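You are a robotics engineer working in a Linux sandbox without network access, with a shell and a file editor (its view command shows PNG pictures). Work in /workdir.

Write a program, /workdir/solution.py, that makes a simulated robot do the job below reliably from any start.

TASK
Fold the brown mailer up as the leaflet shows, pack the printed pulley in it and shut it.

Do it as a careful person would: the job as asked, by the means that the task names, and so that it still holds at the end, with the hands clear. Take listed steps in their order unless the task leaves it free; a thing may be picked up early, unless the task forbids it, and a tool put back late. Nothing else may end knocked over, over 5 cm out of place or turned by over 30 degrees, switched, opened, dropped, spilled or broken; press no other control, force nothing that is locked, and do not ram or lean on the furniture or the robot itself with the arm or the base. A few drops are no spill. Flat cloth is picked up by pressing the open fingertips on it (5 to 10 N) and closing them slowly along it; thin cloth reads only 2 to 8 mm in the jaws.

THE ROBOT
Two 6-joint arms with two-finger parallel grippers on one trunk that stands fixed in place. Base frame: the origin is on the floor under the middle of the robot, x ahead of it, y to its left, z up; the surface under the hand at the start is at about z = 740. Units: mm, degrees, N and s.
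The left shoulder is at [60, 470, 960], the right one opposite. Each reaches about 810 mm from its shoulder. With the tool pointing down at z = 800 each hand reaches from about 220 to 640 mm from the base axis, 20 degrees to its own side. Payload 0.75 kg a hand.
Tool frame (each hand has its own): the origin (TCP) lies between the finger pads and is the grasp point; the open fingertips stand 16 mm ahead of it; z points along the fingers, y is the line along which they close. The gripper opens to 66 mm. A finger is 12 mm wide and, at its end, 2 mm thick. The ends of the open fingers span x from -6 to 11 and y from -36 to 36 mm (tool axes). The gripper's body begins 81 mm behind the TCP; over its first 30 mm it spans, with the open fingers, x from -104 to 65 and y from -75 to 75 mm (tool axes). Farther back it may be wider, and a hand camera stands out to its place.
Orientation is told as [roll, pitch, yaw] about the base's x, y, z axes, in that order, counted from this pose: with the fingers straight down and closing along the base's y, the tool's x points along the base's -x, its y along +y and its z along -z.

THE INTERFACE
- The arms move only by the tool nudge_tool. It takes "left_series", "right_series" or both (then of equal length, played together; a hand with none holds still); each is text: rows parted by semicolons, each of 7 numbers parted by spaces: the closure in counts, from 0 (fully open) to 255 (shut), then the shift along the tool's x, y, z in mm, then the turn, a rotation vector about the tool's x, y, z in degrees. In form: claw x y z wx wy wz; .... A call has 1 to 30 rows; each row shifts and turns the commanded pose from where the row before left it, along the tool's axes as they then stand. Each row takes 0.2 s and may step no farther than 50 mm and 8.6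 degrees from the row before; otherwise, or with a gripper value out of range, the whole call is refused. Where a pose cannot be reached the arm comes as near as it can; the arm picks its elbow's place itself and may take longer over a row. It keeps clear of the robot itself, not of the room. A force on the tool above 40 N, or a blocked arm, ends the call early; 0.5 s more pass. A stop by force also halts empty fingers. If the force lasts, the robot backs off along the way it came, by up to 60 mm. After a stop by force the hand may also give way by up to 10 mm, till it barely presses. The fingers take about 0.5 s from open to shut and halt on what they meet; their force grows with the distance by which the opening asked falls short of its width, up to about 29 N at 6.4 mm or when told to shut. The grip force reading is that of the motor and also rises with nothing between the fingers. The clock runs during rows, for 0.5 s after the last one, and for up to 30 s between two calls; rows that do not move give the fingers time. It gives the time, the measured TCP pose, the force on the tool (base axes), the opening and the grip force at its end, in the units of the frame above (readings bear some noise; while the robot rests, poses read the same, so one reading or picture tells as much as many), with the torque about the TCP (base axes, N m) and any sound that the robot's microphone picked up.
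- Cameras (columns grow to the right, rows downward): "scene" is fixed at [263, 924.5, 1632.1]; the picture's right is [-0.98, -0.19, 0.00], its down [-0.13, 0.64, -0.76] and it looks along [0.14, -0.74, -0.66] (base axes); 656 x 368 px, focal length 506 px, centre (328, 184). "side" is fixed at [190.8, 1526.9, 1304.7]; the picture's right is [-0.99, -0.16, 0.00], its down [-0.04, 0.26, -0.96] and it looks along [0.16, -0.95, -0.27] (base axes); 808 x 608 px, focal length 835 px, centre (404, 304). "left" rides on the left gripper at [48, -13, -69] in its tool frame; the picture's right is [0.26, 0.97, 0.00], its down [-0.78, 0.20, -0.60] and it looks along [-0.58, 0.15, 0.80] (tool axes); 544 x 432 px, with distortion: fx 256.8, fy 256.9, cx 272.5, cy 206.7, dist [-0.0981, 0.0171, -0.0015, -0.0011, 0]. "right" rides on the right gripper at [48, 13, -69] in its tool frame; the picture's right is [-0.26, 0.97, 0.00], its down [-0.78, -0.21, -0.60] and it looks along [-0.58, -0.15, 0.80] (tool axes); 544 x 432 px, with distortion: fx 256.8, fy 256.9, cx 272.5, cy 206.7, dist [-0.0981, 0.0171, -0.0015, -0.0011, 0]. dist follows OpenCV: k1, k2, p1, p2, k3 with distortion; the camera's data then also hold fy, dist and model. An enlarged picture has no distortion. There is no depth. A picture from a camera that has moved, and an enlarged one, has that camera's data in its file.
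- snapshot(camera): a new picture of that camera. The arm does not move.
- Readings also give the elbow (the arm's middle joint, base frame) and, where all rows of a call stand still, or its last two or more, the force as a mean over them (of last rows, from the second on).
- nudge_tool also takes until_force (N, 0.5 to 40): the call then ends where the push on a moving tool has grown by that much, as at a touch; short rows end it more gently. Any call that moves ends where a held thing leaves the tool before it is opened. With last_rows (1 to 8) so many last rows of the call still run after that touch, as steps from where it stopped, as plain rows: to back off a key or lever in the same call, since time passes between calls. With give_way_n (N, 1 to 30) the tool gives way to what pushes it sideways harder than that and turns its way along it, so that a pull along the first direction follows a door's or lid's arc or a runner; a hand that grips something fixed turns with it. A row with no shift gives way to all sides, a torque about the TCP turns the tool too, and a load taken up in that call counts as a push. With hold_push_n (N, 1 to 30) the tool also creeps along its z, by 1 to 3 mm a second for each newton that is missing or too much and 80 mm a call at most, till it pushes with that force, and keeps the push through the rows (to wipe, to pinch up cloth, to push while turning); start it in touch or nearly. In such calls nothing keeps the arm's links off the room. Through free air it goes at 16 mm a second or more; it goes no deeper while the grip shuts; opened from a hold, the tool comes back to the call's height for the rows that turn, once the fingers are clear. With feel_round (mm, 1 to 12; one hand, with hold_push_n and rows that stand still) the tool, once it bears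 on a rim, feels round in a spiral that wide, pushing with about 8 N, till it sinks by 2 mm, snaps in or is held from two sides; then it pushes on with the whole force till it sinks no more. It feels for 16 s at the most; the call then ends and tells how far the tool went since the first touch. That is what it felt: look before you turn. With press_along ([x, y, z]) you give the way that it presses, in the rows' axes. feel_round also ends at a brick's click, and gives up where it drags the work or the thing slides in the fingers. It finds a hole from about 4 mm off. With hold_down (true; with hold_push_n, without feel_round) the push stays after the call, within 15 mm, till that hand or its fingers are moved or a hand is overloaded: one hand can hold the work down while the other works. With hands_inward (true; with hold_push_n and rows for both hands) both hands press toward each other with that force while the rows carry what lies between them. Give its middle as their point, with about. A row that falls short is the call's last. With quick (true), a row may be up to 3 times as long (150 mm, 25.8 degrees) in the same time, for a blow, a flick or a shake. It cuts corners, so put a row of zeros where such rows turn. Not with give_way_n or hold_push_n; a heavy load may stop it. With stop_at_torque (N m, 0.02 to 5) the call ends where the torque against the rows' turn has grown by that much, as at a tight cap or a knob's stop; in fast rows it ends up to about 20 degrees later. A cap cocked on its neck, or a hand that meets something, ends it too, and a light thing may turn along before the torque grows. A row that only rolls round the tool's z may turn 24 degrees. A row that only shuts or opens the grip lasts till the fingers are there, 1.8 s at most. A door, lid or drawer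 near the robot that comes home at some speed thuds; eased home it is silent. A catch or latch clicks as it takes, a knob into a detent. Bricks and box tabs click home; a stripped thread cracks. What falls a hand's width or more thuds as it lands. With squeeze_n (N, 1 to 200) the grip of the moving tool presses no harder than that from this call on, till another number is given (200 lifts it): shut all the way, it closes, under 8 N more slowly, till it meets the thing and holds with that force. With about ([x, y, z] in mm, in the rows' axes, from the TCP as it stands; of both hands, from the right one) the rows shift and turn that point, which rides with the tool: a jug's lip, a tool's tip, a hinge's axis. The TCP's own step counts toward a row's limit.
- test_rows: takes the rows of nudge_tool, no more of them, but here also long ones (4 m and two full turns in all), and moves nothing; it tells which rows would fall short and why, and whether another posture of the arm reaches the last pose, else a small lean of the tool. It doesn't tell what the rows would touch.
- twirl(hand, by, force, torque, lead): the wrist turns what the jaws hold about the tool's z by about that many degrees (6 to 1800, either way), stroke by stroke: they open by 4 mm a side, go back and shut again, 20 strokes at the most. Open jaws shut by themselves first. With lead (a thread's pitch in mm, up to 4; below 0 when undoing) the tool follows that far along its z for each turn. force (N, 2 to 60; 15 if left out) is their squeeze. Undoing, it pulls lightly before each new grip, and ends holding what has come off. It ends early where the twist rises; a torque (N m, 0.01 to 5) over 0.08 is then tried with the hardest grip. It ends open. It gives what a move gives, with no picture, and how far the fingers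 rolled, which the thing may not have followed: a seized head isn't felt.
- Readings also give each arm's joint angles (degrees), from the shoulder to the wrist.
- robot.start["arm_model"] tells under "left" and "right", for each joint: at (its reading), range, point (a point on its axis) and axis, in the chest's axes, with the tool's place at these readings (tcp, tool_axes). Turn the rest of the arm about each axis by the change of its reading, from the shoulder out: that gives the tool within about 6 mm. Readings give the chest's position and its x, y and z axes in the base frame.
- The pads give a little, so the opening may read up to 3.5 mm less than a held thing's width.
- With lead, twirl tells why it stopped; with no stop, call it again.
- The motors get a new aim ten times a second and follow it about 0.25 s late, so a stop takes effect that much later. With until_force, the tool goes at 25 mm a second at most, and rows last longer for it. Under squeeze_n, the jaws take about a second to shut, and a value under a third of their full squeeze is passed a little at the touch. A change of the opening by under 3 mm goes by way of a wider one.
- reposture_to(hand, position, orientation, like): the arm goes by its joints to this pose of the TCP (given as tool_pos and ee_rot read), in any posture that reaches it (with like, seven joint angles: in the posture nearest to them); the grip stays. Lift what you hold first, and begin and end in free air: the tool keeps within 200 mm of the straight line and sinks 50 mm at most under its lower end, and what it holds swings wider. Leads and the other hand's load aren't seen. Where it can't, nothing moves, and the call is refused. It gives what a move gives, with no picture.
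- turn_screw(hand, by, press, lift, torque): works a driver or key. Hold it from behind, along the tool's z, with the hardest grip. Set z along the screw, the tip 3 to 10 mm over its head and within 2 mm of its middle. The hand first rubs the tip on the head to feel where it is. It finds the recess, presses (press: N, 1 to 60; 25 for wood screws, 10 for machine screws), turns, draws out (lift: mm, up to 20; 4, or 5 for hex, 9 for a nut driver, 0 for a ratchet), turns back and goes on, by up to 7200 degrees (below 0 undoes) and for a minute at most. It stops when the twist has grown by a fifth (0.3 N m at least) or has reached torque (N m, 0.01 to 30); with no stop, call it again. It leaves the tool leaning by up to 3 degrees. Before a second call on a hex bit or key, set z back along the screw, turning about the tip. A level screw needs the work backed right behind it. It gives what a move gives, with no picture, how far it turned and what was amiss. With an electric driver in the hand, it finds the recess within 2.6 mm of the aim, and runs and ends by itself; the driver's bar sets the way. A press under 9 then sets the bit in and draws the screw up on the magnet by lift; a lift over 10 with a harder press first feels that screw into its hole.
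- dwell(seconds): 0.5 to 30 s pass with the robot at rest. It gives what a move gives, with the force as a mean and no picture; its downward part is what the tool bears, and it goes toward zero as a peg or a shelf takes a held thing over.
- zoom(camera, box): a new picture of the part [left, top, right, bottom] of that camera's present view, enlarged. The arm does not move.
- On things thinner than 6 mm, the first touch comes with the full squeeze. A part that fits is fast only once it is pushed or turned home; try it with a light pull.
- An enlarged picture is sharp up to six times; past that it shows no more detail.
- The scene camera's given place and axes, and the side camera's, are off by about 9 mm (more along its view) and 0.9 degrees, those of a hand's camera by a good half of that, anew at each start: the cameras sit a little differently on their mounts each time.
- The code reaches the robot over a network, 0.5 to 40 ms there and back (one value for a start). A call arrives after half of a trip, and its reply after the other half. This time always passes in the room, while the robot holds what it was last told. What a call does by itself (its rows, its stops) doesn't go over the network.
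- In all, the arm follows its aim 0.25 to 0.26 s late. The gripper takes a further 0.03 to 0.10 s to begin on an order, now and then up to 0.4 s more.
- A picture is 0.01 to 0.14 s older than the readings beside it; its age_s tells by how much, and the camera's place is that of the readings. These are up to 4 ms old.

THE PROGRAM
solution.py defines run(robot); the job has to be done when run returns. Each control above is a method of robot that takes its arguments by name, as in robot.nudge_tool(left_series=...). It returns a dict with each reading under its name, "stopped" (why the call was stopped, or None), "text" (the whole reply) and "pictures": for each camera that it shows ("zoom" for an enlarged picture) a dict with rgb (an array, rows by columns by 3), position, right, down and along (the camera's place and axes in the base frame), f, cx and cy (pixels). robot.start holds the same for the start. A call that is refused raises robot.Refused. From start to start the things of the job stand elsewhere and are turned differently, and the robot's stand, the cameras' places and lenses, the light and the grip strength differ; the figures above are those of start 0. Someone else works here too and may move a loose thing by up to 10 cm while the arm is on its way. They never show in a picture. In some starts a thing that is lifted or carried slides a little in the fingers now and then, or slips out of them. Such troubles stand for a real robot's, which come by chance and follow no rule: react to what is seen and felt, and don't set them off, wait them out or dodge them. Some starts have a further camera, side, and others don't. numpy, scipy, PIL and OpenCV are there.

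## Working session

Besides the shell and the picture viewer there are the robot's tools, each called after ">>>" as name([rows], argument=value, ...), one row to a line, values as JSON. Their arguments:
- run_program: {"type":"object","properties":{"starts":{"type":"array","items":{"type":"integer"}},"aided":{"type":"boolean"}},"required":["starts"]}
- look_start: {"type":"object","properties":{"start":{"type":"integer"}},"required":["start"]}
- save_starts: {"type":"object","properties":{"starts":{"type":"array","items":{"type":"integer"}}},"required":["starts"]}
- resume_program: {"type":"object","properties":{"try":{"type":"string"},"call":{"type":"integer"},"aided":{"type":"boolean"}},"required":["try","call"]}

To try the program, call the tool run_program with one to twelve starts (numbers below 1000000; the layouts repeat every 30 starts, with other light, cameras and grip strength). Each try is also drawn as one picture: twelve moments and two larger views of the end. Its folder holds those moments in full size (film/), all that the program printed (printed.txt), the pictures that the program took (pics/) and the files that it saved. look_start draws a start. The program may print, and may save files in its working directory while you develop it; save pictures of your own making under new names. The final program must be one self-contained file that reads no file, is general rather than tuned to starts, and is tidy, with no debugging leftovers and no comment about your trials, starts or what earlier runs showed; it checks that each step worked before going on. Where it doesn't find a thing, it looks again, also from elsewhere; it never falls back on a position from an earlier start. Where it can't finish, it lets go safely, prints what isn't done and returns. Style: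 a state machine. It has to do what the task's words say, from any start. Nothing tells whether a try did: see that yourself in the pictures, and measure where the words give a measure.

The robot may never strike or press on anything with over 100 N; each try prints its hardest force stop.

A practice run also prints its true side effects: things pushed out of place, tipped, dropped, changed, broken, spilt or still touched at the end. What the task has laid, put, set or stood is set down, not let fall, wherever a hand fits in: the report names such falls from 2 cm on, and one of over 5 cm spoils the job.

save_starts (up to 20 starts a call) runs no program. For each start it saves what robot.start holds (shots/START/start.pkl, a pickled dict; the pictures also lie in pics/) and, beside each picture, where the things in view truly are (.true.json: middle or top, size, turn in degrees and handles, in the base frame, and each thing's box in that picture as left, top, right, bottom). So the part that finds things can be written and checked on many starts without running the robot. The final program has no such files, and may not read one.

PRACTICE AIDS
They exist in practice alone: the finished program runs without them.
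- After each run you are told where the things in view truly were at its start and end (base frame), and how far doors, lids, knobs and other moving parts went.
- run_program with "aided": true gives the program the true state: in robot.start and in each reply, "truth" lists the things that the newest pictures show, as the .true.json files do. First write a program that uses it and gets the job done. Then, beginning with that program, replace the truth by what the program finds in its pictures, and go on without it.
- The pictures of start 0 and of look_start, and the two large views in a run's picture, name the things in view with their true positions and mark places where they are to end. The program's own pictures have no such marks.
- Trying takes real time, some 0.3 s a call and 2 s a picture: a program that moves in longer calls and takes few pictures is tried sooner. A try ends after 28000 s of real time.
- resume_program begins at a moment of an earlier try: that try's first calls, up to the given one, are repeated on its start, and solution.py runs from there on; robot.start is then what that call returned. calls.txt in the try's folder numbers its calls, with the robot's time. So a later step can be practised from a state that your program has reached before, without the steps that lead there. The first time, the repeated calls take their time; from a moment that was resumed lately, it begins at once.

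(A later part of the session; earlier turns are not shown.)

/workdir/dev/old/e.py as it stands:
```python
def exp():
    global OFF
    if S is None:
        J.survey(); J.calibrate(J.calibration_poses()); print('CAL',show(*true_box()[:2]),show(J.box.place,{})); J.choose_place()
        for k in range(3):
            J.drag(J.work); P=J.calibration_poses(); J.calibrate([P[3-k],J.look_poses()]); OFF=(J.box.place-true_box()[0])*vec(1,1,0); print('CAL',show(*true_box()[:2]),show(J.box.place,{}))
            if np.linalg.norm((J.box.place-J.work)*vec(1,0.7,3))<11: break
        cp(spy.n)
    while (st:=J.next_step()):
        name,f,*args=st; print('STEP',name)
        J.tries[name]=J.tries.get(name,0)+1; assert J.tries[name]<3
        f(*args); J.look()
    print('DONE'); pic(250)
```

```bash
cd /workdir/dev; cat p6_run.py dbg.py e.py
```

```text
# ---------------------------------------------------------------- the state machine

# Hand poses for learning the arms' errors: ahead, aside and above the blank (mm); lean, pitch, yaw.
CALIBRATION_POSES = ((0, 110, 180, 15, 0, 0), (60, 100, 110, 35, 15, 50), (-20, 110, 80, 10, -10, 90),
                     (0, 70, 60, 45, 0, 70), (60, 100, 50, 25, 15, 0), (-10, 120, 60, 15, 10, -50),
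                     (40, 100, 70, 20, 0, 170))
TRIES_PER_STEP, TROUBLES_IN_ALL = 6, 25


class Job(Hands):
    """Each state is a method that returns the next one; run goes from state to state."""

    def __init__(self, robot):
        super().__init__(Body(robot))
        self.robot = robot
        self.fixed = [camera for camera in ("scene", "side") if camera in robot.start["pictures"]]
        self.work = self.pulley = self.step = None
        self.views, self.groups, self.doubts = [], [], []
        self.tries, self.done = Counter(), set()

    def run(self, state):
        troubles = 0
        while state:
            try:
                state = state()
            except (Trouble, self.robot.Refused) as trouble:
                print("Trouble:", trouble)
                troubles += 1
                state = None if state == self.give_up else self.recover if troubles < TROUBLES_IN_ALL else self.give_up

    # ---- seeing

    def snap(self, camera):
        view = View(self.robot.snapshot(camera=camera)["pictures"][camera])
        if camera in HANDS:
            arm = self.arms[camera]
            if arm.mount_share < 0.85 and self.box is None:
                nominal = arm.read_rot.T @ (view.pos - arm.read_tcp), arm.read_rot.T @ view.rot
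                mount, share = fit_mount(nominal, view, arm.opening); note('mount', share)
                if share >= arm.mount_share:
                    arm.mount, arm.mount_share = mount, share
            view.hand, view.q = camera, arm.q.copy()
            view.pos, view.rot = arm.camera_pose(arm.q)
        keep(self, camera, view)
        return view

    def calibration_poses(self):
        middle = vec(np.clip(self.box.place[0], 330, 380), np.clip(self.box.place[1], -70, 40), TABLE_Z)
        return [{h: Pose(middle + vec(u, s * v, z),
                         turn([-s * lean, 0, 0]) @ turn([0, -pitch, 0]) @ turn([0, 0, -s * yaw]) @ TOOL_DOWN, 66)
                 for h, s in SIDE.items()} for u, v, z, lean, pitch, yaw in CALIBRATION_POSES]

    def look_poses(self, u=0, v=0):
        box = Mailer(self.work)
        return {h: Pose(box.at(u - 55, v + s * 165, HIGH), box.tool(-2, s * 15, (-0.4, s * 0.9)), 66)
                for h, s in SIDE.items()}

    def calibrate(self, poses):
        """Learns the errors of the arms' readings from how the hand cameras see the flat blank."""
        place, sightings = self.box.place.copy(), []
        groups, known = self.groups + [(place, sightings)], {h: self.arms[h].errors for h in HANDS}
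        for goals in poses:
            self.travel(goals, 0)
            for view in map(self.snap, HANDS):
                self.views.append(view)
                match = match_outline(view, place) if self.groups or len(sightings) > 3 else None
                match = match or match_outline(view, find_blank(view, place[2] + np.arange(-12, 13, 3))[0])
                if match:
                    sightings.append((view, match))
            misfit = fit_arm_errors(self.arms, groups) if sightings else np.inf; note('cal', place.round(1).tolist(), round(misfit, 2))
            if misfit > 1.3:
                break
        if misfit > 1.3 or len(sightings) < 1.4 * len(poses):
            for hand in HANDS:
                self.arms[hand].learn(known[hand])
            raise Trouble("the views of the mailer do not agree")
        self.box = Mailer(place)

    def search_pulley(self):
        """Looks for the pulley with the fixed cameras, then with the hands from several places."""
        for x, y in ((0, 0), (430, 270), (330, 300), (440, 130), (280, 150)):
            if x:
                self.travel(self.overview_poses(x, 0, y))
            for camera in HANDS if x else self.fixed:
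                seen = find_pulley(self.snap(camera))
                if seen is not None:
                    return seen
        raise Trouble("the pulley is not to be seen")

    @staticmethod
    def overview_poses(x, y, apart):
        return {h: Pose(vec(x, y + s * apart, TABLE_Z + 260), turn([-s * 12, 0, 0]) @ TOOL_DOWN, 66)
                for h, s in SIDE.items()}

    # ---- steps that need the cameras or leave no mark on the mailer

    def learn_work_place(self):
        self.calibrate([self.calibration_poses()[3], self.look_poses()])
        self.done.add("learnt")

    def straighten_walls(self, hand):
        self.right_walls(hand)
        self.done.add("straight")

    def fetch_pulley(self):
        pulley, self.pulley = self.pulley, None
        if pulley is None:
            pulley = self.search_pulley()
        hand = "left" if self.box.local(pulley)[1] > -30 else "right"
        for distance in (120, 50, 50, 50):
            self.travel({hand: self.before_pulley(hand, pulley, distance)}, 0)
            seen = find_pulley(self.snap(hand)); note('pulley', seen)
            if seen is None:
                break
            moved, pulley = np.linalg.norm(seen - pulley), seen
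            if distance == 50 and moved < 6:
                return self.pack(hand, pulley)
        raise Trouble("the pulley is not where it was")

    def steps_left(self):
        """The steps that are not done yet, in order: name, the creases they fold, method, arguments."""
        a, done = self.box.angles, self.done
        near = "left" if self.work[1] > -70 else "right"
        off = np.linalg.norm((self.box.place - self.work) * vec(1, 0.7, 3))
        rolled = {h: a[h + " outer"] > 80 and a[h + " top"] + a[h + " inner"] > 160 for h in HANDS}
        walled = any(rolled.values())
        shut = a["lid"] + a["back"] > 173 and a["flap"] > 78
        steps = [
            (off < (11 if a["front"] < 8 else 36) or shut, "move the mailer within reach", [], self.move_mailer, self.work),
            ("learnt" in done, "look the mailer over", [], self.learn_work_place),
            (a["front"] > 13, "raise the front wall", ["front", near + " front ear"], self.raise_front, near),
            (a["front"] > 70, "fold the front wall", ["front"], self.fold_front, near),
            (a["back"] > 70, "fold the back wall", ["back", "lid", "floor", near + " back ear"], self.fold_back, "right", near)]
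        for h in HANDS[::-1]:
            ears = [h + " back ear", h + " front ear"]
            steps += [(min(map(a.get, ears)) > EAR_IN or rolled[h], "fold the %s ears" % h, ears, self.fold_ears, h)]
        steps += [("straight" in done or walled, "straighten the walls", [], self.straighten_walls, near)]
        steps += [(rolled[h] and h in self.latched, "roll the %s side" % h, [h + " outer", h + " top", h + " inner"],
                   self.fold_side, h) for h in HANDS]
        steps += [(a[h + " wing"] > 84 or a["lid"] > 25, "fold the %s wing" % h, [h + " wing"], self.fold_wing, h)
                  for h in HANDS[::-1]]
        steps += [("packed" in done, "pack the pulley", [], self.fetch_pulley),
                  (a["flap"] > 40, "fold the flap", ["flap"], self.fold_flap, near),
                  (shut, "shut the lid", ["lid", "flap"], self.tuck_in, near)]
        return [step for finished, *step in steps if not finished]

    # ---- states

    def begin(self):
        for hand in HANDS:
            self.body.reposture(hand, [330, SIDE[hand] * 230, 980])
        return self.survey

    def survey(self):
        """Finds the flat blank."""
        for x, y in ((330, -20), (400, -120), (400, 80)):
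            self.travel(self.overview_poses(x, y, 130))
            self.views = [self.snap(camera) for camera in self.fixed + list(HANDS)]
            place, score = max((find_blank(view, range(-180, 180, 6)) for view in self.views), key=lambda f: f[1])
            if score > 0.55:
                self.box = Mailer(place)
                return self.plan
        raise Trouble("the flat mailer is not to be seen")

    def plan(self):
        """Learns the arms' errors and picks the place on the table to work at."""
        self.calibrate(self.calibration_poses())
        close = [view for view in self.views if view.hand]
        for view in close:
            view.pos, view.rot = self.arms[view.hand].camera_pose(view.q)
        self.pulley = next((p for p in map(find_pulley, close + self.views) if p is not None), None)
        if self.pulley is None:
            self.pulley = self.search_pulley()
        room = room_on_table(close, self.box.place); dump('room', room)
        self.work = best_work_place(room, self.pulley); note('work', self.work, self.pulley)
        return self.choose

    def choose(self):
        left = self.steps_left()
        if not left:
            print("The mailer is folded and shut, with the pulley in it.")
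            return None
        name, self.doubts, *self.step = left[0]
        self.tries[name] += 1; note('STEP', name)
        return self.act if self.tries[name] <= TRIES_PER_STEP else self.give_up

    def act(self):
        method, *arguments = self.step
        method(*arguments)
        return self.look

    def look(self):
        """Sees where the mailer lies now, how it is folded and whether the pulley is in it."""
        for u, v in ((0, 0), (-25, 50), (-25, -50)):
            self.travel(self.look_poses(u, v))
            views = [self.snap(hand) for hand in HANDS]
            box, share = find_mailer(views, self.box, self.doubts); looked(self, box, share)
            if share > 0.8:
                break
        else:
            raise Trouble("the mailer is not to be seen")
        self.box = box.folded({"floor": 0})
        if box.angles["lid"] < 25:
            places = [box.local(p) for p in map(find_pulley, views) if p is not None]
            packed = any(abs(u) < 40 and abs(v) < 70 for u, v, _ in places)
            self.done = self.done | {"packed"} if packed else self.done - {"packed"}
        cp()
        return self.choose

    def recover(self):
        self.let_go()
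        return self.survey if self.work is None else self.look

    def give_up(self):
        print("Not done:", "all of the job" if self.work is None else ", ".join(step[0] for step in self.steps_left()))
        self.let_go()
        self.travel({h: Pose(vec(*arm.aim[0][:2], TABLE_Z + HIGH), arm.aim[1]) for h, arm in self.arms.items()})


def run(robot):
    job = Job(robot)
    job.run(job.begin)

import pickle, base64, time
np.set_printoptions(suppress=True,linewidth=200,formatter={'float_kind':lambda x:'%.0f'%x if abs(x)>3 else '%.1f'%x})
AB={'front wall':'F','back wall':'B','lid':'lid','tuck flap':'flap','left front ear':'lfe','right front ear':'rfe','left back ear':'lbe','right back ear':'rbe','left outer wall':'lo','left wall top':'lt','left inner wall':'li','right outer wall':'ro','right wall top':'rt','right inner wall':'ri','left lid wing':'lw','right lid wing':'rw'}
_out=open('out.txt','w')
_print=print; QUIET=False
def print(*a): _print(*a,file=_out); _out.flush()
SHOWN={}
def angles_of(T):
    A={k:T['brown mailer '+k]['now'] for k in AB if 'brown mailer '+k in T}; m=T.get('brown mailer')
    for wall,e in (('front',-1),('back',1)):
        for sd in ('left','right'):
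            t=T.get('brown mailer %s %s ear'%(sd,wall))
            if t and m and wall+' wall' not in A:
                d=turn([0,0,-m['yaw']-90])@np.array(t['axis'])*e*SIDE[sd]; A[wall+' wall']=np.degrees(np.arctan2(d[2],e*d[0]))
    return A
class Spy:
    def __init__(s,robot,n=0): s._r=robot; s.start=robot.start; s.Refused=robot.Refused; s.n=n; s.log=[]; s.last=robot.start
    def __getattr__(s,name):
        def f(**k):
            r=getattr(s._r,name)(**k); s.n+=1; s.last=r; s.log.append((s.n,name,k,dict(r)))
            for key in r:
                if 'sound' in key or 'hear' in key or 'short' in key or 'reach' in key: print('  #',s.n,key,r[key])
            for l in r['text'].split('\n'):
                if any(w in l for w in ('click','thud')): print('  #',s.n,l[:200])
            return r
        return f
    def truth(s):
        T={t['name']:t for t in s.last.get('truth',[])}; m=T.get('brown mailer')
        o='' if not m else 'box %d,%d,%d t%d '%(*m['centre'][:2],m['yaw']+90,m['tilt'])
        if o==SHOWN.get('o'): o=''
        else: SHOWN['o']=o
        A=angles_of(T)
        return o+' '.join('%s=%.0f'%(AB[k],a) for k,a in A.items() if abs(a-SHOWN.get(k,0))>1.5 and not SHOWN.update({k:a}))
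        return o+' '.join('%s=%g'%(a,T['brown mailer '+k]['now']) for k,a in AB.items() if 'brown mailer '+k in T and abs(T['brown mailer '+k]['now'])>0.4)
    def zoom_at(s,cam,p,size):
        c=s.cams[cam]; d=np.array(p)-c['position']; z=d@c['along']
        x=c['cx']+c['f']*(d@c['right'])/z; y=c['cy']+c['f']*(d@c['down'])/z; H,W=c['shape'][:2]
        h=min(H/2,c['f']*size/z/2); w=h*W/H; x=np.clip(x,w,W-w); y=np.clip(y,h,H-h)
        return s.zoom(camera=cam,box=[int(x-w),int(y-h),int(x+w),int(y+h)])
def note(*a): print(*a)
def cp(name=None):
    if J.box is None: return
    pickle.dump(dict(n=spy.n,cams=spy.cams,arms={h:a.__dict__ for h,a in body.arms.items()},place=J.box.place,angles=J.box.angles,off=OFF,
        job={k:v for k,v in J.__dict__.items() if k not in('body','arms','box','robot','groups','views','step')}),open('cp_%s.pkl'%(name or spy.n),'wb'))
OFF=np.zeros(3); KEPT=[]; LOOKS=[]
def state_key(r): return tuple(np.ravel([[p['position'],100*np.array(p['along'])] for p in r['pictures'].values()])[:6].tolist())
def setup(robot):
    global body,spy,S,L,R,J,OFF
    S=pickle.loads(base64.b64decode(STATE)) if 'STATE' in globals() else None
    if 'STATES' in globals(): S=pickle.loads(base64.b64decode(STATES[min(STATES,key=lambda c:np.abs(np.array(c)-state_key(robot.start)).sum())]))
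    spy=Spy(robot,S['n'] if S else 0)
    if S is None:
        spy.cams={k:{**{a:b for a,b in c.items() if a!='rgb'},'shape':c['rgb'].shape} for k,c in robot.start['pictures'].items()}
        J=Job(spy); body=J.body
    else:
        body=Body.__new__(Body); body.robot=spy; body.reply=robot.start; body.arms={}; spy.cams=S['cams']; OFF=S['off']
        for h,d in S['arms'].items(): a=Arm.__new__(Arm); a.__dict__.update(d); body.arms[h]=a
        J=Job.__new__(Job); Hands.__init__(J,body); J.__dict__.update(S['job'],robot=spy,groups=[],views=[],box=Mailer(S['place'],S['angles']))
    L,R=body.arms['left'],body.arms['right']
def loc(p): return J.box.axes.T@(p-J.box.at(0,0,0))
def rep(t='',h=None):
    print('  ',t,'#%d'%spy.n,*['%s %s lag %s'%(k[0].upper(),loc(a.pose[0]),J.box.axes.T@(a.aim[0]-a.pose[0])) for k,a in body.arms.items() if h in(None,k)],spy.truth())
def fine(t,h):
    T={t['name']:t for t in spy.last.get('truth',[])}; a=body.arms[h]
    print('  ',t,'#%d'%spy.n,loc(a.pose[0]),'o',a.opening,'Fz %.0f'%a.force[2],[T.get('brown mailer %s %s'%(h,k),{}).get('now') for k in('outer wall','wall top','inner wall')],T.get('brown mailer',{}).get('centre'))
def dump(name,x): pickle.dump(x,open(name+'.pkl','wb'))
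def keep(job,cam,v): KEPT.append(dict(n=spy.n,cam=cam,q=v.q,pos=v.pos,rot=v.rot))
def true_box(k=3):
    T={t['name']:t for e in spy.log[-k:] for t in e[3].get('truth',[])}; m=T.get('brown mailer')
    if not m: return None
    A={k.replace(' wall top',' top').replace(' wall','').replace('lid wing','wing').replace('tuck ',''):a for k,a in angles_of(T).items()}
    return vec(*m['centre'][:2],m['yaw']+90),A,m['tilt']
SHORT={k.replace(' wall top',' top').replace(' wall','').replace('lid wing','wing').replace('tuck ',''):v for k,v in AB.items()}
def show(place,A): return '(%.1f %.1f %.1f) '%tuple(place)+' '.join('%s=%.0f'%(v,A[k]) for k,v in SHORT.items() if abs(A.get(k,0))>1.5)
LASTA={}
def looked(job,box,share):
    global OFF
    t=true_box(); o=''
    if t:
        if 'learnt' in job.done and box.angles['front']<8: OFF=(box.place-t[0])*vec(1,1,0)
        o='| err %s '%(box.place-t[0]-OFF)+' '.join('%s=%.0f!%.0f'%(SHORT[k],box.angles[k],a) for k,a in t[1].items() if abs(a-box.angles[k])>(4 if k in('front','back','lid','flap') else 20))
    LOOKS.append(dict(n=spy.n,prior=(job.box.place,job.box.angles),true=t or (box.place,box.angles,0),off=OFF,doubts=job.doubts))
    print('LOOK #%d %.2f (%.0f %.0f %.0f)'%(spy.n,share,*box.place),' '.join('%s=%.0f'%(v,box.angles[k]) for k,v in SHORT.items() if k in job.doubts or abs(box.angles[k]-LASTA.get(k,0))>9),o); LASTA.update(box.angles)
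def pic(size=330,z=50):
    if J.box:
        for c in J.fixed: spy.zoom_at(c,J.box.at(0,0,z),size)
def run(robot):
    setup(robot)
    try: exp()
    except Exception:
        import traceback; print('FAIL',traceback.format_exc()[-430:])
    finally: pic(250); dump('log',spy.log); dump('views',(KEPT,LOOKS)); cp("end")
def exp():
    J.run(J.begin if S is None else J.choose)
TRIES_PER_STEP=4; TROUBLES_IN_ALL=6
```

```bash
cd /workdir/dev; sed -n 1,235p p5_job.py
```

```text
# ---------------------------------------------------------------- the job

NO_PUSH = np.zeros(3)
HIGH = 232                                      # the fingertips pass over the upright lid
EAR_IN = 68                                     # from this angle on the side wall closes over an ear


def finger_at(point, rot, toward, opening, push=NO_PUSH):
    """Pose that puts on point the tip of the finger which lies toward that direction."""
    y = rot[:, 1] * np.sign(rot[:, 1] @ toward)
    return Pose(point - y * opening / 2, rot, opening, push)


class Hands:
    """The steps of the job. Each starts with both hands above the mailer, which lies as self.box tells."""

    def __init__(self, body):
        self.body, self.arms, self.box = body, body.arms, None
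        self.latched = set()

    def go(self, hand, way, step=25.0, rest=0, **options):
        self.body.move({hand: way}, step, rest, **options)

    def travel(self, goals, height=HIGH):
        """Brings hands to their poses: up to at least this height over the table, across and down."""
        ways = {}
        for hand, goal in goals.items():
            arm = self.arms[hand]
            level = max(arm.aim[0][2], goal.tip[2], TABLE_Z + height)
            start = Pose(vec(*arm.aim[0][:2], level), arm.aim[1])
            above = Pose(vec(*goal.tip[:2], level), goal.rot, goal.opening)
            ways[hand] = [Pose(push=NO_PUSH), start] + arm.way_round(start, above) + [goal]
            arm.trim = np.zeros(6)
        self.body.move(ways, 30)

    def press(self, hand, way, step=8.0):
        """Moves one hand against the card while the other, if it holds the card down, pushes back."""
        way = way if isinstance(way, list) else [way]
        ways, down = {hand: way}, self.arms[OTHER[hand]].push[2]
        if down < -5:
            ways[OTHER[hand]] = [Pose(push=None if p.push is None else vec(*-0.7 * p.push[:2], down)) for p in way]
        self.body.move(ways, step)

    def follow(self, hand, poses, limit=10):
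        """Goes from pose to pose against the card, making up for how far the soft arm gives."""
        arm = self.arms[hand]
        for pose in poses:
            felt = arm.felt
            pose.push = felt * min(1, limit / (np.linalg.norm(felt) + 1e-9))
            self.press(hand, pose)
            rep('f%s' % (self.box.axes.T @ arm.felt), hand)

    def hold(self, hand, u, v, lean, x, opening=0, height=75):
        """Presses the card to the table."""
        box, s = self.box, SIDE[hand]
        self.travel({hand: Pose(box.at(u, s * v, 16), box.tool(0, s * lean, (x[0], s * x[1])), opening)}, height)
        self.go(hand, [Pose(box.at(u, s * v, 5)), Pose(push=-15 * UP)], 4)

    def hold_side(self, hand):
        self.hold(hand, 0, 155, 45, (0, 1), 60)

    def let_go(self):
        """Sets the pulley down if it is held, frees the card and backs both hands off."""
        for hand, arm in self.arms.items():
            if arm.claw == claw_for(0) and arm.opening > 15:
                self.body.lower(hand, TABLE_Z + 12)
            self.go(hand, Pose(opening=min(arm.opening + 20, 66), push=NO_PUSH), rest=3, squeeze_n=200)
            if arm.aim[0][2] < TABLE_Z + HIGH - 10:
                self.go(hand, Pose(arm.aim[0] - 55 * arm.aim[1][:, 2]), 12)

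    def move_mailer(self, place):
        """Slides the mailer over the table, by its front wall if that is up."""
        box = self.box
        if box.angles["front"] < 70:
            return self.drag(place)
        hand, way = "left" if box.place[1] + place[1] > -60 else "right", []
        self.take_front(hand)
        for f in np.linspace(0.2, 1, 5):
            self.box = Mailer(box.place + (place - box.place) * f, box.angles)
            way.append(self.on_front(hand))
        self.go(hand, way, 10)
        self.leave_front(hand)

    def drag(self, place):
        """Slides the flat blank with a fingertip of each hand; the fingertips creep a little on it."""
        box = self.box
        u = np.clip(350 - box.place[0], 0, 150)

        def on(box, s, z, force=0, pull=NO_PUSH):
            return Pose(box.at(u, s * 68, z), Mailer(box.place / 3).tool(0, s * 25, (0, s)), 0, vec(*np.clip(pull[:2], -4, 4), -force))

        self.travel({h: on(box, s, 14) for h, s in SIDE.items()}, 40)
        self.body.move({h: [on(box, s, 5), on(box, s, 5, 5)] for h, s in SIDE.items()}, 4)
        between = [Mailer(box.place + (place - box.place) * vec(1.12, 1.12, 1.4) * f, box.angles) for f in np.linspace(0.2, 1, 5)]
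        for b in between:
            self.body.move({h: on(b, s, 5, 5, self.arms[h].felt) for h, s in SIDE.items()}, 8); rep('drag')
        rep('dragged')
        self.body.move({h: [on(between[-1], s, z) for z in (5, 20)] for h, s in SIDE.items()}, 3)
        self.box = Mailer(place, box.angles)

    def lift_edge(self, hand, panel, u, v, goal, force, height=75):
        """Presses a fingertip on the cut edge of a flat panel and lifts it by friction."""
        box, s, arm = self.box, SIDE[hand], self.arms[hand]
        rot, out = box.tool(0, s * 20, (-1, 0)), box.axes[:, 1] * s
        length = v - abs(PANELS[panel][1][1])

        def on_edge(angle, force, shift, lead=0):
            b = box.folded({panel: angle})
            return finger_at(b.at(u, s * v, MID + lead, panel) + shift, rot, out, 66, force * b.frame(panel)[0] @ vec(0, -s, 0.15))

        for attempt in range(5):
            self.travel({hand: on_edge(0, 0, 12 * out + 10 * UP)}, height)
            self.go(hand, on_edge(0, 0, 5 * out + 4 * UP), 4)
            self.body.settle(hand, 1.0)
            self.go(hand, [on_edge(0, 0, 5 * out - UP), Pose(push=-4 * UP)], 3)
            low = (arm.pose[0] - on_edge(0, 0, 0).tip) * UP
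            rep('table %s' % low[2], hand)
            way = [on_edge(0, 0, 5 * out + low), on_edge(0, 3, low), on_edge(0, force, low - out)]
            self.press(hand, [Pose(p.tip, push=p.push - 3 * UP) for p in way], 3)
            shift = arm.pose[0] - on_edge(0, 0, 0).tip
            rep('edge %s' % (box.axes.T @ shift), hand)
            angle, foot = 0, arm.pose[0][2]
            for _ in range(14):
                lag = box.folded({panel: angle}).frame(panel)[0].T @ (arm.aim[0] - arm.pose[0])
                if angle > goal or np.linalg.norm(lag[:2]) > 10:
                    break
                self.press(hand, on_edge(angle + 6, force, shift, np.clip(lag[2], 0, 12)), 2)
                angle = np.degrees(np.arcsin(np.clip((arm.pose[0][2] - foot) / length, 0, 1)))
                if 12 < angle < 20:
                    self.body.robot.dwell(seconds=3)
            rep('%.0f' % angle, hand)
            self.press(hand, [Pose(push=NO_PUSH), on_edge(angle, 0, 14 * out + 8 * UP)], 8)
            rep('released', hand)
            if angle > goal - 5 or shift @ out < -7:
                return
        raise Trouble("the %s did not come up" % panel)

    def grip(self, hand, what):
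        self.go(hand, Pose(opening=0), rest=3)
        rep('grip %g' % self.arms[hand].opening, hand)
        if not 1 < self.arms[hand].opening < 6:
            raise Trouble("the %s is not in the grip" % what)

    def raise_by_ear(self, hand, wall, angle, skew, rest, bend=55):
        box, s, e = self.box, SIDE[hand], PANELS[wall][2][0]
        ear, start = hand + " " + wall + " ear", box.angles[wall]

        def on_ear(angle, v, opening):
            b = box.folded({ear: bend, wall: angle})
            return Pose(b.at(e * 76, s * v, MID, ear), b.frame(ear)[0] @ tool_axes([-e * sind(skew), -s * cosd(skew), 0], x=[-1, 0, 0]), opening)

        self.hold(OTHER[hand], e * 30, 10, 40, (-1, 0))
        if box.at(e * 76, s * 136, 0, ear)[2] < TABLE_Z + 13:
            self.lift_edge(hand, ear, e * 76, 136, 40, 7)
        rot, out = on_ear(0, 110, 40).rot, box.axes[:, 1] * s
        self.travel({hand: finger_at(box.at(e * 76, s * 146, 22), rot, out, 44)}, 22)
        self.go(hand, [finger_at(box.at(e * 76, s * 146, 8), rot, out, 44), finger_at(box.at(e * 76, s * 130, 7), rot, out, 44), on_ear(start, 110, 44)], 8)
        self.grip(hand, ear)
        self.go(hand, [on_ear(a, 110, 0) for a in np.linspace(start, angle, 12)[1:]])
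        rep('raised', hand)
        self.go(hand, [on_ear(a, 110, 0) for a in np.linspace(angle, rest + 2, 6)[1:]])
        self.go(hand, Pose(opening=40), rest=3)
        flat = box.folded({wall: rest, ear: 0})
        self.go(hand, [on_ear(rest + 2, 155, 40), Pose(flat.at(e * 72, s * 115, 60, ear), rot, 0)], rest=2)
        self.go(hand, [Pose(flat.at(e * 72, s * 122, z, ear)) for z in (25, 12, 0, 0, 12, 50)], 12)
        self.box = box.folded({wall: rest - 3, ear: 10}); rep('flat', hand)

    def raise_front(self, hand):
        self.raise_by_ear(hand, "front", 56, 15, 22)

    def fold_front(self, hand):
        box, s = self.box, SIDE[hand]
        self.hold(OTHER[hand], 28, 20, 42, (-1, 0))

        def behind(angle, gap=0):
            b, steep = box.folded({"front": angle}), box.folded({"front": max(angle, 85)})
            overlap = np.interp(angle, [20, 60], [11, 15])
            point = b.at(-107, s * 45, -1, "front") + steep.frame("front")[0] @ vec(overlap, 0, -gap)
            return finger_at(point, box.tool(-3, s * 10, (0, -s)), -box.axes[:, 0], np.interp(angle, [60, 120], [66, 36]))

        start = box.angles["front"]
        self.travel({hand: behind(start, 8)})
        self.follow(hand, [behind(a) for a in (start, 35, 50, 65, 80, 100, 120, 135, 145, 146) if a >= start])
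        self.body.robot.dwell(seconds=30)
        self.press(hand, [behind(a) for a in (140, 120, 100, 85)] + [Pose(behind(85).tip + 35 * UP)], 12)
        self.box = box.folded({"front": 85}); rep('front')

    def fold_back(self, hand, raiser):
        box, s, wing = self.box, SIDE[hand], hand + " wing"

        def on_wing(angle, v=95, opening=0):
            b = box.folded({wing: np.interp(angle, [12, 40, 105, 146], [32, 8, 5, -14]), "back": angle, "lid": np.interp(angle, [12, 35, 100, 160], [0, 6, 4, -9])})
            skew = np.interp(angle, [15, 38], [4, 22])
            return Pose(b.at(186, s * v, MID, wing), b.frame(wing)[0] @ tool_axes([-sind(skew), -s * cosd(skew), 0], x=[1, 0, 0]), opening)

        def under(angle, v, below, opening=40):
            b = box.folded({"back": angle, "lid": np.interp(angle, [12, 35], [0, 6])})
            return finger_at(b.at(186, s * v, -below, wing), on_wing(angle).rot, -UP, opening)

        start = box.angles["back"]
        if start < 25:
            self.raise_by_ear(raiser, "back", 46, 27, 16)
            self.travel({h: Pose(box.at(-55, k * 165, 150), box.tool(0, k * 15, (-0.4, k * 0.9))) for h, k in SIDE.items()}, 0)
        self.travel({hand: under(12, 140, 18) if start < 38 else on_wing(start, 140, 50)})
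        self.hold(OTHER[hand], -24, 50, 15, (1, 0))
        if start < 38:
            self.go(hand, [under(12, 103, 18), under(20, 100, 12), under(30, 97, 6), under(38, 95, 2)]
                    + [under(38, 95, -2, opening) for opening in (30, 20, 10, 4)], 10)
        else:
            self.go(hand, on_wing(start, opening=50), 10)
        self.grip(hand, wing)
        self.go(hand, [on_wing(a) for a in np.linspace(max(start, 40), 85, 10)]); rep(85, hand)
        self.go(hand, [on_wing(a) for a in range(80, 39, -5)])
        self.hold_side(OTHER[hand]); rep('held', hand)
        self.go(hand, [on_wing(a) for a in range(45, 141, 5)]); rep(140, hand)
        self.follow(hand, [on_wing(a) for a in (150, 160, 160)], 8)
        self.body.robot.dwell(seconds=30)
        self.press(hand, [Pose(push=NO_PUSH)] + [on_wing(a) for a in range(155, 84, -5)], 25)
        self.go(hand, Pose(opening=60), rest=3)
        self.go(hand, on_wing(85, 150, 60))
        self.box = box.folded({"back": 82}); rep('back')

    def fold_ears(self, hand):
        self.hold_side(OTHER[hand])
        for wall in ("back", "front"):
            if self.box.angles["%s %s ear" % (hand, wall)] <= EAR_IN:
                self.fold_ear(hand, wall)

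    def fold_ear(self, hand, wall):
        box, s, e = self.box, SIDE[hand], PANELS[wall][2][0]
        ear = hand + " " + wall + " ear"

        def behind(angle, gap=6):
            return Pose(box.folded({ear: angle}).at(e * 70, s * 124, -gap, ear), box.tool(0, s * 53, (-1, 0)), 0)
```

```bash
cd /workdir/dev; sed -n 235,445p p5_job.py
```

```text
            return Pose(box.folded({ear: angle}).at(e * 70, s * 124, -gap, ear), box.tool(0, s * 53, (-1, 0)), 0)

        self.travel({hand: Pose(box.at(e * 80, s * 155, 22), behind(0).rot, 0)}, 70)
        self.go(hand, behind(0, 25))
        self.follow(hand, [behind(a) for a in (15, 40, 65, 90, 110, 130, 145, 145)], 5)
        self.body.robot.dwell(seconds=3)
        self.press(hand, [Pose(push=NO_PUSH)] + [behind(a, 10) for a in (125, 100, 75, 50)])
        self.go(hand, Pose(box.at(e * 25, s * 160, 40)))
        self.box = box.folded({ear: 80}); rep(ear)

    def right_walls(self, hand):
        box, s = self.box, SIDE[hand]
        rot = box.tool(0, s * 53, (-1, 0))

        def front(angle, v=76):
            return Pose(box.folded({"front": angle}).at(-92, s * v, -8, "front"), rot, 0)

        def back(angle, v=104):
            return Pose(box.folded({"back": angle}).at(160, s * v, -8, "lid"), rot, 0)

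        self.hold_side(OTHER[hand])
        self.travel({hand: front(62, 160)}, 40)
        self.go(hand, front(62), 15)
        self.follow(hand, [front(a) for a in (82, 92)], 3)
        self.press(hand, [Pose(push=NO_PUSH), front(70), front(70, 165)], 15)
        self.go(hand, [back(95, 165), back(62, 165), back(62)])
        self.go(hand, back(97), 8); rep('pushed', hand)
        self.go(hand, [back(72), back(72, 165)], 10); rep('righted', hand)
        self.box = box.folded({"front": 85, "back": 88})

    def on_front(self, hand, z=32, tilt=0, opening=0, force=0):
        box, s = self.box, SIDE[hand]
        return Pose(box.at(-54, s * 47, z), box.tool(0, s * (23 + tilt), (0, -s)), opening, -force * UP)

    def take_front(self, hand):
        """Holds the mailer by its front wall."""
        self.travel({hand: self.on_front(hand, 66, opening=34)}, 85)
        self.go(hand, self.on_front(hand, opening=34), 12)
        self.body.settle(hand, 1.0)
        self.grip(hand, "front wall")

    def leave_front(self, hand):
        self.go(hand, [self.on_front(hand), self.on_front(hand, opening=30)], rest=3)
        self.go(hand, [self.on_front(hand, 85, opening=30), Pose(self.box.at(-40, SIDE[hand] * 190, 85))])

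    def fold_side(self, hand):
        box, s, other = self.box, SIDE[hand], OTHER[hand]
        outer, top, inner = (hand + " " + n for n in ("outer", "top", "inner"))
        out = box.axes[:, 1] * s

        def under(rise):
            twist, lean, slope, overlap, gap = (np.interp(rise, [20, 88], ends) for ends in ((90, 0), (45, 26), (56, 88), (20, 28), (5, 2)))
            edge = box.folded({outer: rise}).at(-12, s * 200, 0, inner)
            tip = edge + box.folded({outer: slope}).frame(outer)[0] @ vec(0, -s * overlap, -gap)
            return Pose(tip, box.tool(np.interp(lean, [26, 45], [0, 6]), s * lean, (cosd(twist), s * sind(twist))), 0)

        self.take_front(other)
        self.travel({hand: Pose(box.at(-12, s * 222, 10), under(0).rot, 0)})
        self.go(other, self.on_front(other, 50, 6), 8); rep('tilted')
        self.go(hand, [Pose(box.at(-12, s * v, 8)) for v in (210, 190)], 10)
        self.go(other, [self.on_front(other), self.on_front(other, force=11)], 8); rep('down')
        self.follow(hand, [under(a) for a in (18, 30, 45, 60, 75, 90)], 6)
        self.roll_side(hand)
        self.leave_front(other)

    def roll_side(self, hand):
        box, s, other = self.box, SIDE[hand], OTHER[hand]
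        outer, top, inner = (hand + " " + n for n in ("outer", "top", "inner"))
        out = box.axes[:, 1] * s

        def pushing(over, bend, r, lean, backing):
            point = box.folded({outer: 90, top: over, inner: bend}).at(-15, s * (148 + r), -1, inner)
            rot = box.tool(np.interp(lean, [0, 25], [-3, 0]), s * lean, (1, 0))
            return finger_at(point, rot, -out, np.clip((box.at(0, s * backing, 0) - point) @ out / cosd(lean), 0, 66))

        self.follow(hand, [pushing(*p) for p in (
            (15, 10, 25, 26, 0), (35, 10, 26, 26, 120), (60, 10, 27, 26, 116), (88, 12, 29, 24, 106),
            (96, 28, 32, 14, 94), (96, 45, 42, 4, 93))], 8)
        upright = box.tool(-3, 0, (1, 0))
        self.press(hand, [Pose(box.at(-15, s * 73, 8), upright, 40, -4 * UP), Pose(box.at(-15, s * 73, 4), push=-4 * UP)]); rep('low', hand)
        self.body.clicks = 0
        for attempt in range(3):
            self.go(hand, Pose(box.at(-15, s * 84, 6), upright, 14, NO_PUSH), 3, rest=2, squeeze_n=24); fine('half', hand)
            self.go(hand, Pose(box.at(-15, s * 85, 16)), 3)
            self.go(hand, Pose(opening=0), rest=4); fine('pinched', hand)
            self.go(hand, Pose(), rest=3, squeeze_n=8)
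            self.go(hand, [Pose(box.at(-15, s * 85, 6), push=-14 * UP), Pose(), Pose(), Pose(push=NO_PUSH)], 1.5); fine('dragged', hand)
            if self.body.clicks >= 2:
                self.latched.add(hand)
                break
        self.go(hand, Pose(opening=36), rest=3, squeeze_n=200)
        self.go(hand, [Pose(box.at(-15, s * 85, 80)), Pose(), Pose(box.at(-20, s * 110, 85))], 15)
        self.box = box.folded({outer: 90, top: 90, inner: 90}); fine('side', hand)

    def fold_wing(self, hand):
        box, s, wing, other = self.box, SIDE[hand], hand + " wing", OTHER[hand]

        def on_side(z, opening, force=0):
            return Pose(box.at(-27, -s * 85, z), box.tool(-15, 0, (1, 0)), opening, -force * UP)

        def on_wing(angle, u=180, opening=0):
            b = box.folded({wing: angle, "lid": box.angles["lid"] + np.interp(angle, [100, 150], [0, 4])})
            return Pose(b.at(u, s * 110, MID, wing), b.frame(wing)[0] @ tool_axes([-cosd(18), -s * sind(18), 0], x=[0, s, 0]), opening)

        self.travel({other: on_side(70, 40)}, 85)
        self.go(other, on_side(36, 40), 12)
        self.body.settle(other, 1.0)
        self.go(other, [on_side(36, 0), on_side(36, 0, 11)], rest=2)
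        self.travel({hand: on_wing(0, 212, 40)}, 165)
        self.go(hand, on_wing(0, opening=40), 12)
        self.body.settle(hand, 1.0)
        self.grip(hand, wing)
        self.go(hand, [on_wing(a) for a in np.linspace(0, 165, 25)]); rep('peak', hand)
        self.body.robot.dwell(seconds=10)
        self.go(hand, [on_wing(a) for a in range(155, 94, -10)])
        self.go(hand, Pose(opening=24), rest=3)
        self.go(hand, [on_wing(95, 215, 24), Pose(box.at(-20, s * 150, 165))])
        self.go(other, [on_side(36, 0), on_side(36, 30), on_side(75, 30)], 15)
        self.box = box.folded({wing: 92}); rep(wing)

    def before_pulley(self, hand, pulley, distance):
        """The pose, this far short of its grasp, from which the hand takes the pulley most easily."""
        arm, laid = self.arms[hand], self.box.tool(-33, 0, (-1, 0))

        def ease(rot):
            q, miss = arm.solve(pulley, rot, np.r_[arm.aim_q[:3], 0, 60, 0])
            stretch = np.linalg.norm(pulley - rot @ WRIST_TO_TIP - arm.shoulder)
            return min(q[4], 35) - abs(q[3]) / 20 - miss - max(0, stretch - 560)

        rot = max((turn([0, 0, yaw]) @ laid for yaw in range(-90, 91, 15)), key=ease)
        return Pose(pulley + rot @ vec(distance / 5, 0, 9 - distance) + 22 * UP, rot, 66)

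    def pack(self, hand, pulley):
        box, arm = self.box, self.arms[hand]
        laid = box.tool(-33, 0, (-1, 0))
        grasp = laid @ vec(0, 0, 9) + 22 * UP
        on_pulley = pulley + arm.aim[1] @ vec(0, 0, 9) + 22 * UP
        self.go(hand, Pose(on_pulley - 20 * arm.aim[1][:, 2]), 12)
        self.go(hand, Pose(on_pulley), 8)
        self.body.settle(hand)
        self.go(hand, Pose(opening=0), rest=3); rep('pulley %g' % arm.opening, hand)
        if arm.opening < 15:
            raise Trouble("the pulley is not in the grip")
        self.travel({hand: Pose(box.at(-28, SIDE[hand] * 150, 19) + grasp, laid)}, 0)
        self.go(hand, [Pose(box.at(u, SIDE[hand] * v, z) + grasp) for u, v, z in ((-28, 140, 66), (-28, 0, 66), (-8, 0, 58), (5, 0, 25))]); rep('over %g' % arm.opening, hand)
        self.go(hand, [Pose(box.at(5, 0, 4) + grasp), Pose(push=-2 * UP)], 5)
        if arm.opening < 15:
            raise Trouble("the pulley slipped out of the grip")
        self.go(hand, Pose(opening=64, push=NO_PUSH), rest=3)
        self.go(hand, [Pose(box.at(-5, 0, 50)), Pose(box.at(-32, 0, 90))], 15); rep('packed', hand)

    def hold_rim(self, hand):
        """Presses the mailer to the table by the top of a side wall."""
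        box, s = self.box, SIDE[hand]
        self.travel({hand: Pose(box.at(5, s * 120, 80), box.tool(0, s * 48, (-1, 0)), 0)})
        self.go(hand, Pose(box.at(5, s * 85.5, 66)))
        self.body.settle(hand)
        self.go(hand, [Pose(box.at(5, s * 85.5, 56)), Pose(push=-15 * UP)], 3); rep('rim', hand)

    def leave_rim(self, hand):
        self.go(hand, [Pose(push=NO_PUSH), Pose(self.box.at(5, SIDE[hand] * 88, 70)), Pose(self.box.at(5, SIDE[hand] * 130, 90))], 12)

    def fold_flap(self, hand):
        box, s = self.box, SIDE[hand]

        def on_flap(angle, v=60, opening=0, play=0):
            b = box.folded({"flap": angle, "lid": box.angles["lid"] + min(angle / 6, 6)})
            rot = b.folded({"flap": angle + play}).frame("flap")[0]
            return Pose(b.at(236, s * v, MID, "flap"), rot @ tool_axes([-sind(6), -s * cosd(6), 0], x=[1, 0, 0]), opening)

        self.hold_rim(OTHER[hand])
        self.travel({hand: on_flap(0, 130, 40)})
        self.go(hand, on_flap(0, opening=40), 12)
        self.body.settle(hand, 1.0)
        self.grip(hand, "flap")
        self.go(hand, [on_flap(a, play=4) for a in np.linspace(0, 91, 16)]); rep('peak', hand)
        self.body.robot.dwell(seconds=5)
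        self.go(hand, [on_flap(a) for a in (80, 65, 52)])
        self.go(hand, Pose(opening=24), rest=3)
        self.go(hand, on_flap(52, 125, 24))
        self.leave_rim(OTHER[hand])
        self.box = box.folded({"flap": 51}); rep('flap')

    def tuck_in(self, hand):
        box, s = self.box.folded({"back": 88}), SIDE[hand]
        ahead, opening = box.axes[:, 0], 47

        def leaning(lean):
            return box.tool(lean, s * np.interp(lean, [-10, 20], [14, 28]), (0, -s))

        def astride(lid, flap, gap=0):
            """One finger on the flap and the other on the lid."""
            lean = 92 - lid - np.degrees(np.arcsin(32 * sind(flap) / opening))
            point = box.folded({"lid": lid, "flap": flap}).at(245, -s * 38, -gap, "flap")
            return finger_at(point, leaning(np.clip(lean, -14, 20)), -ahead, opening)

        def on_lid(lid, u, gap=0):
            return finger_at(box.folded({"lid": lid}).at(u, -s * 38, -gap, "lid"), leaning(-14), ahead, opening)

        lid, flap = self.box.angles["lid"] + self.box.angles["back"] - 88, self.box.angles["flap"]
        self.hold_rim(OTHER[hand])
        self.travel({hand: astride(lid, flap, 10)})
        self.body.settle(hand, 1.0)
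        way = ((0, 0), (12, 78), (14, 93), (17, 103), (22, 108), (28, 110), (35, 111), (42, 112), (49, 112), (55, 112), (58, 112))
        self.follow(hand, [astride(max(a, lid + 5), max(b, flap + 5)) for a, b in way], 10); rep('before')
        self.follow(hand, [astride(*a) for a in ((64, 110), (70, 104))], 10); rep('in')
        self.follow(hand, [on_lid(*a) for a in ((73, 176), (77, 186), (82, 186), (87, 186), (90, 186), (91, 186))], 10)
        self.body.robot.dwell(seconds=10)
        self.press(hand, on_lid(91, 186, 40), 8); rep('shut')
        self.leave_rim(OTHER[hand])
        self.box = box.folded({"lid": 90, "flap": 90})
```

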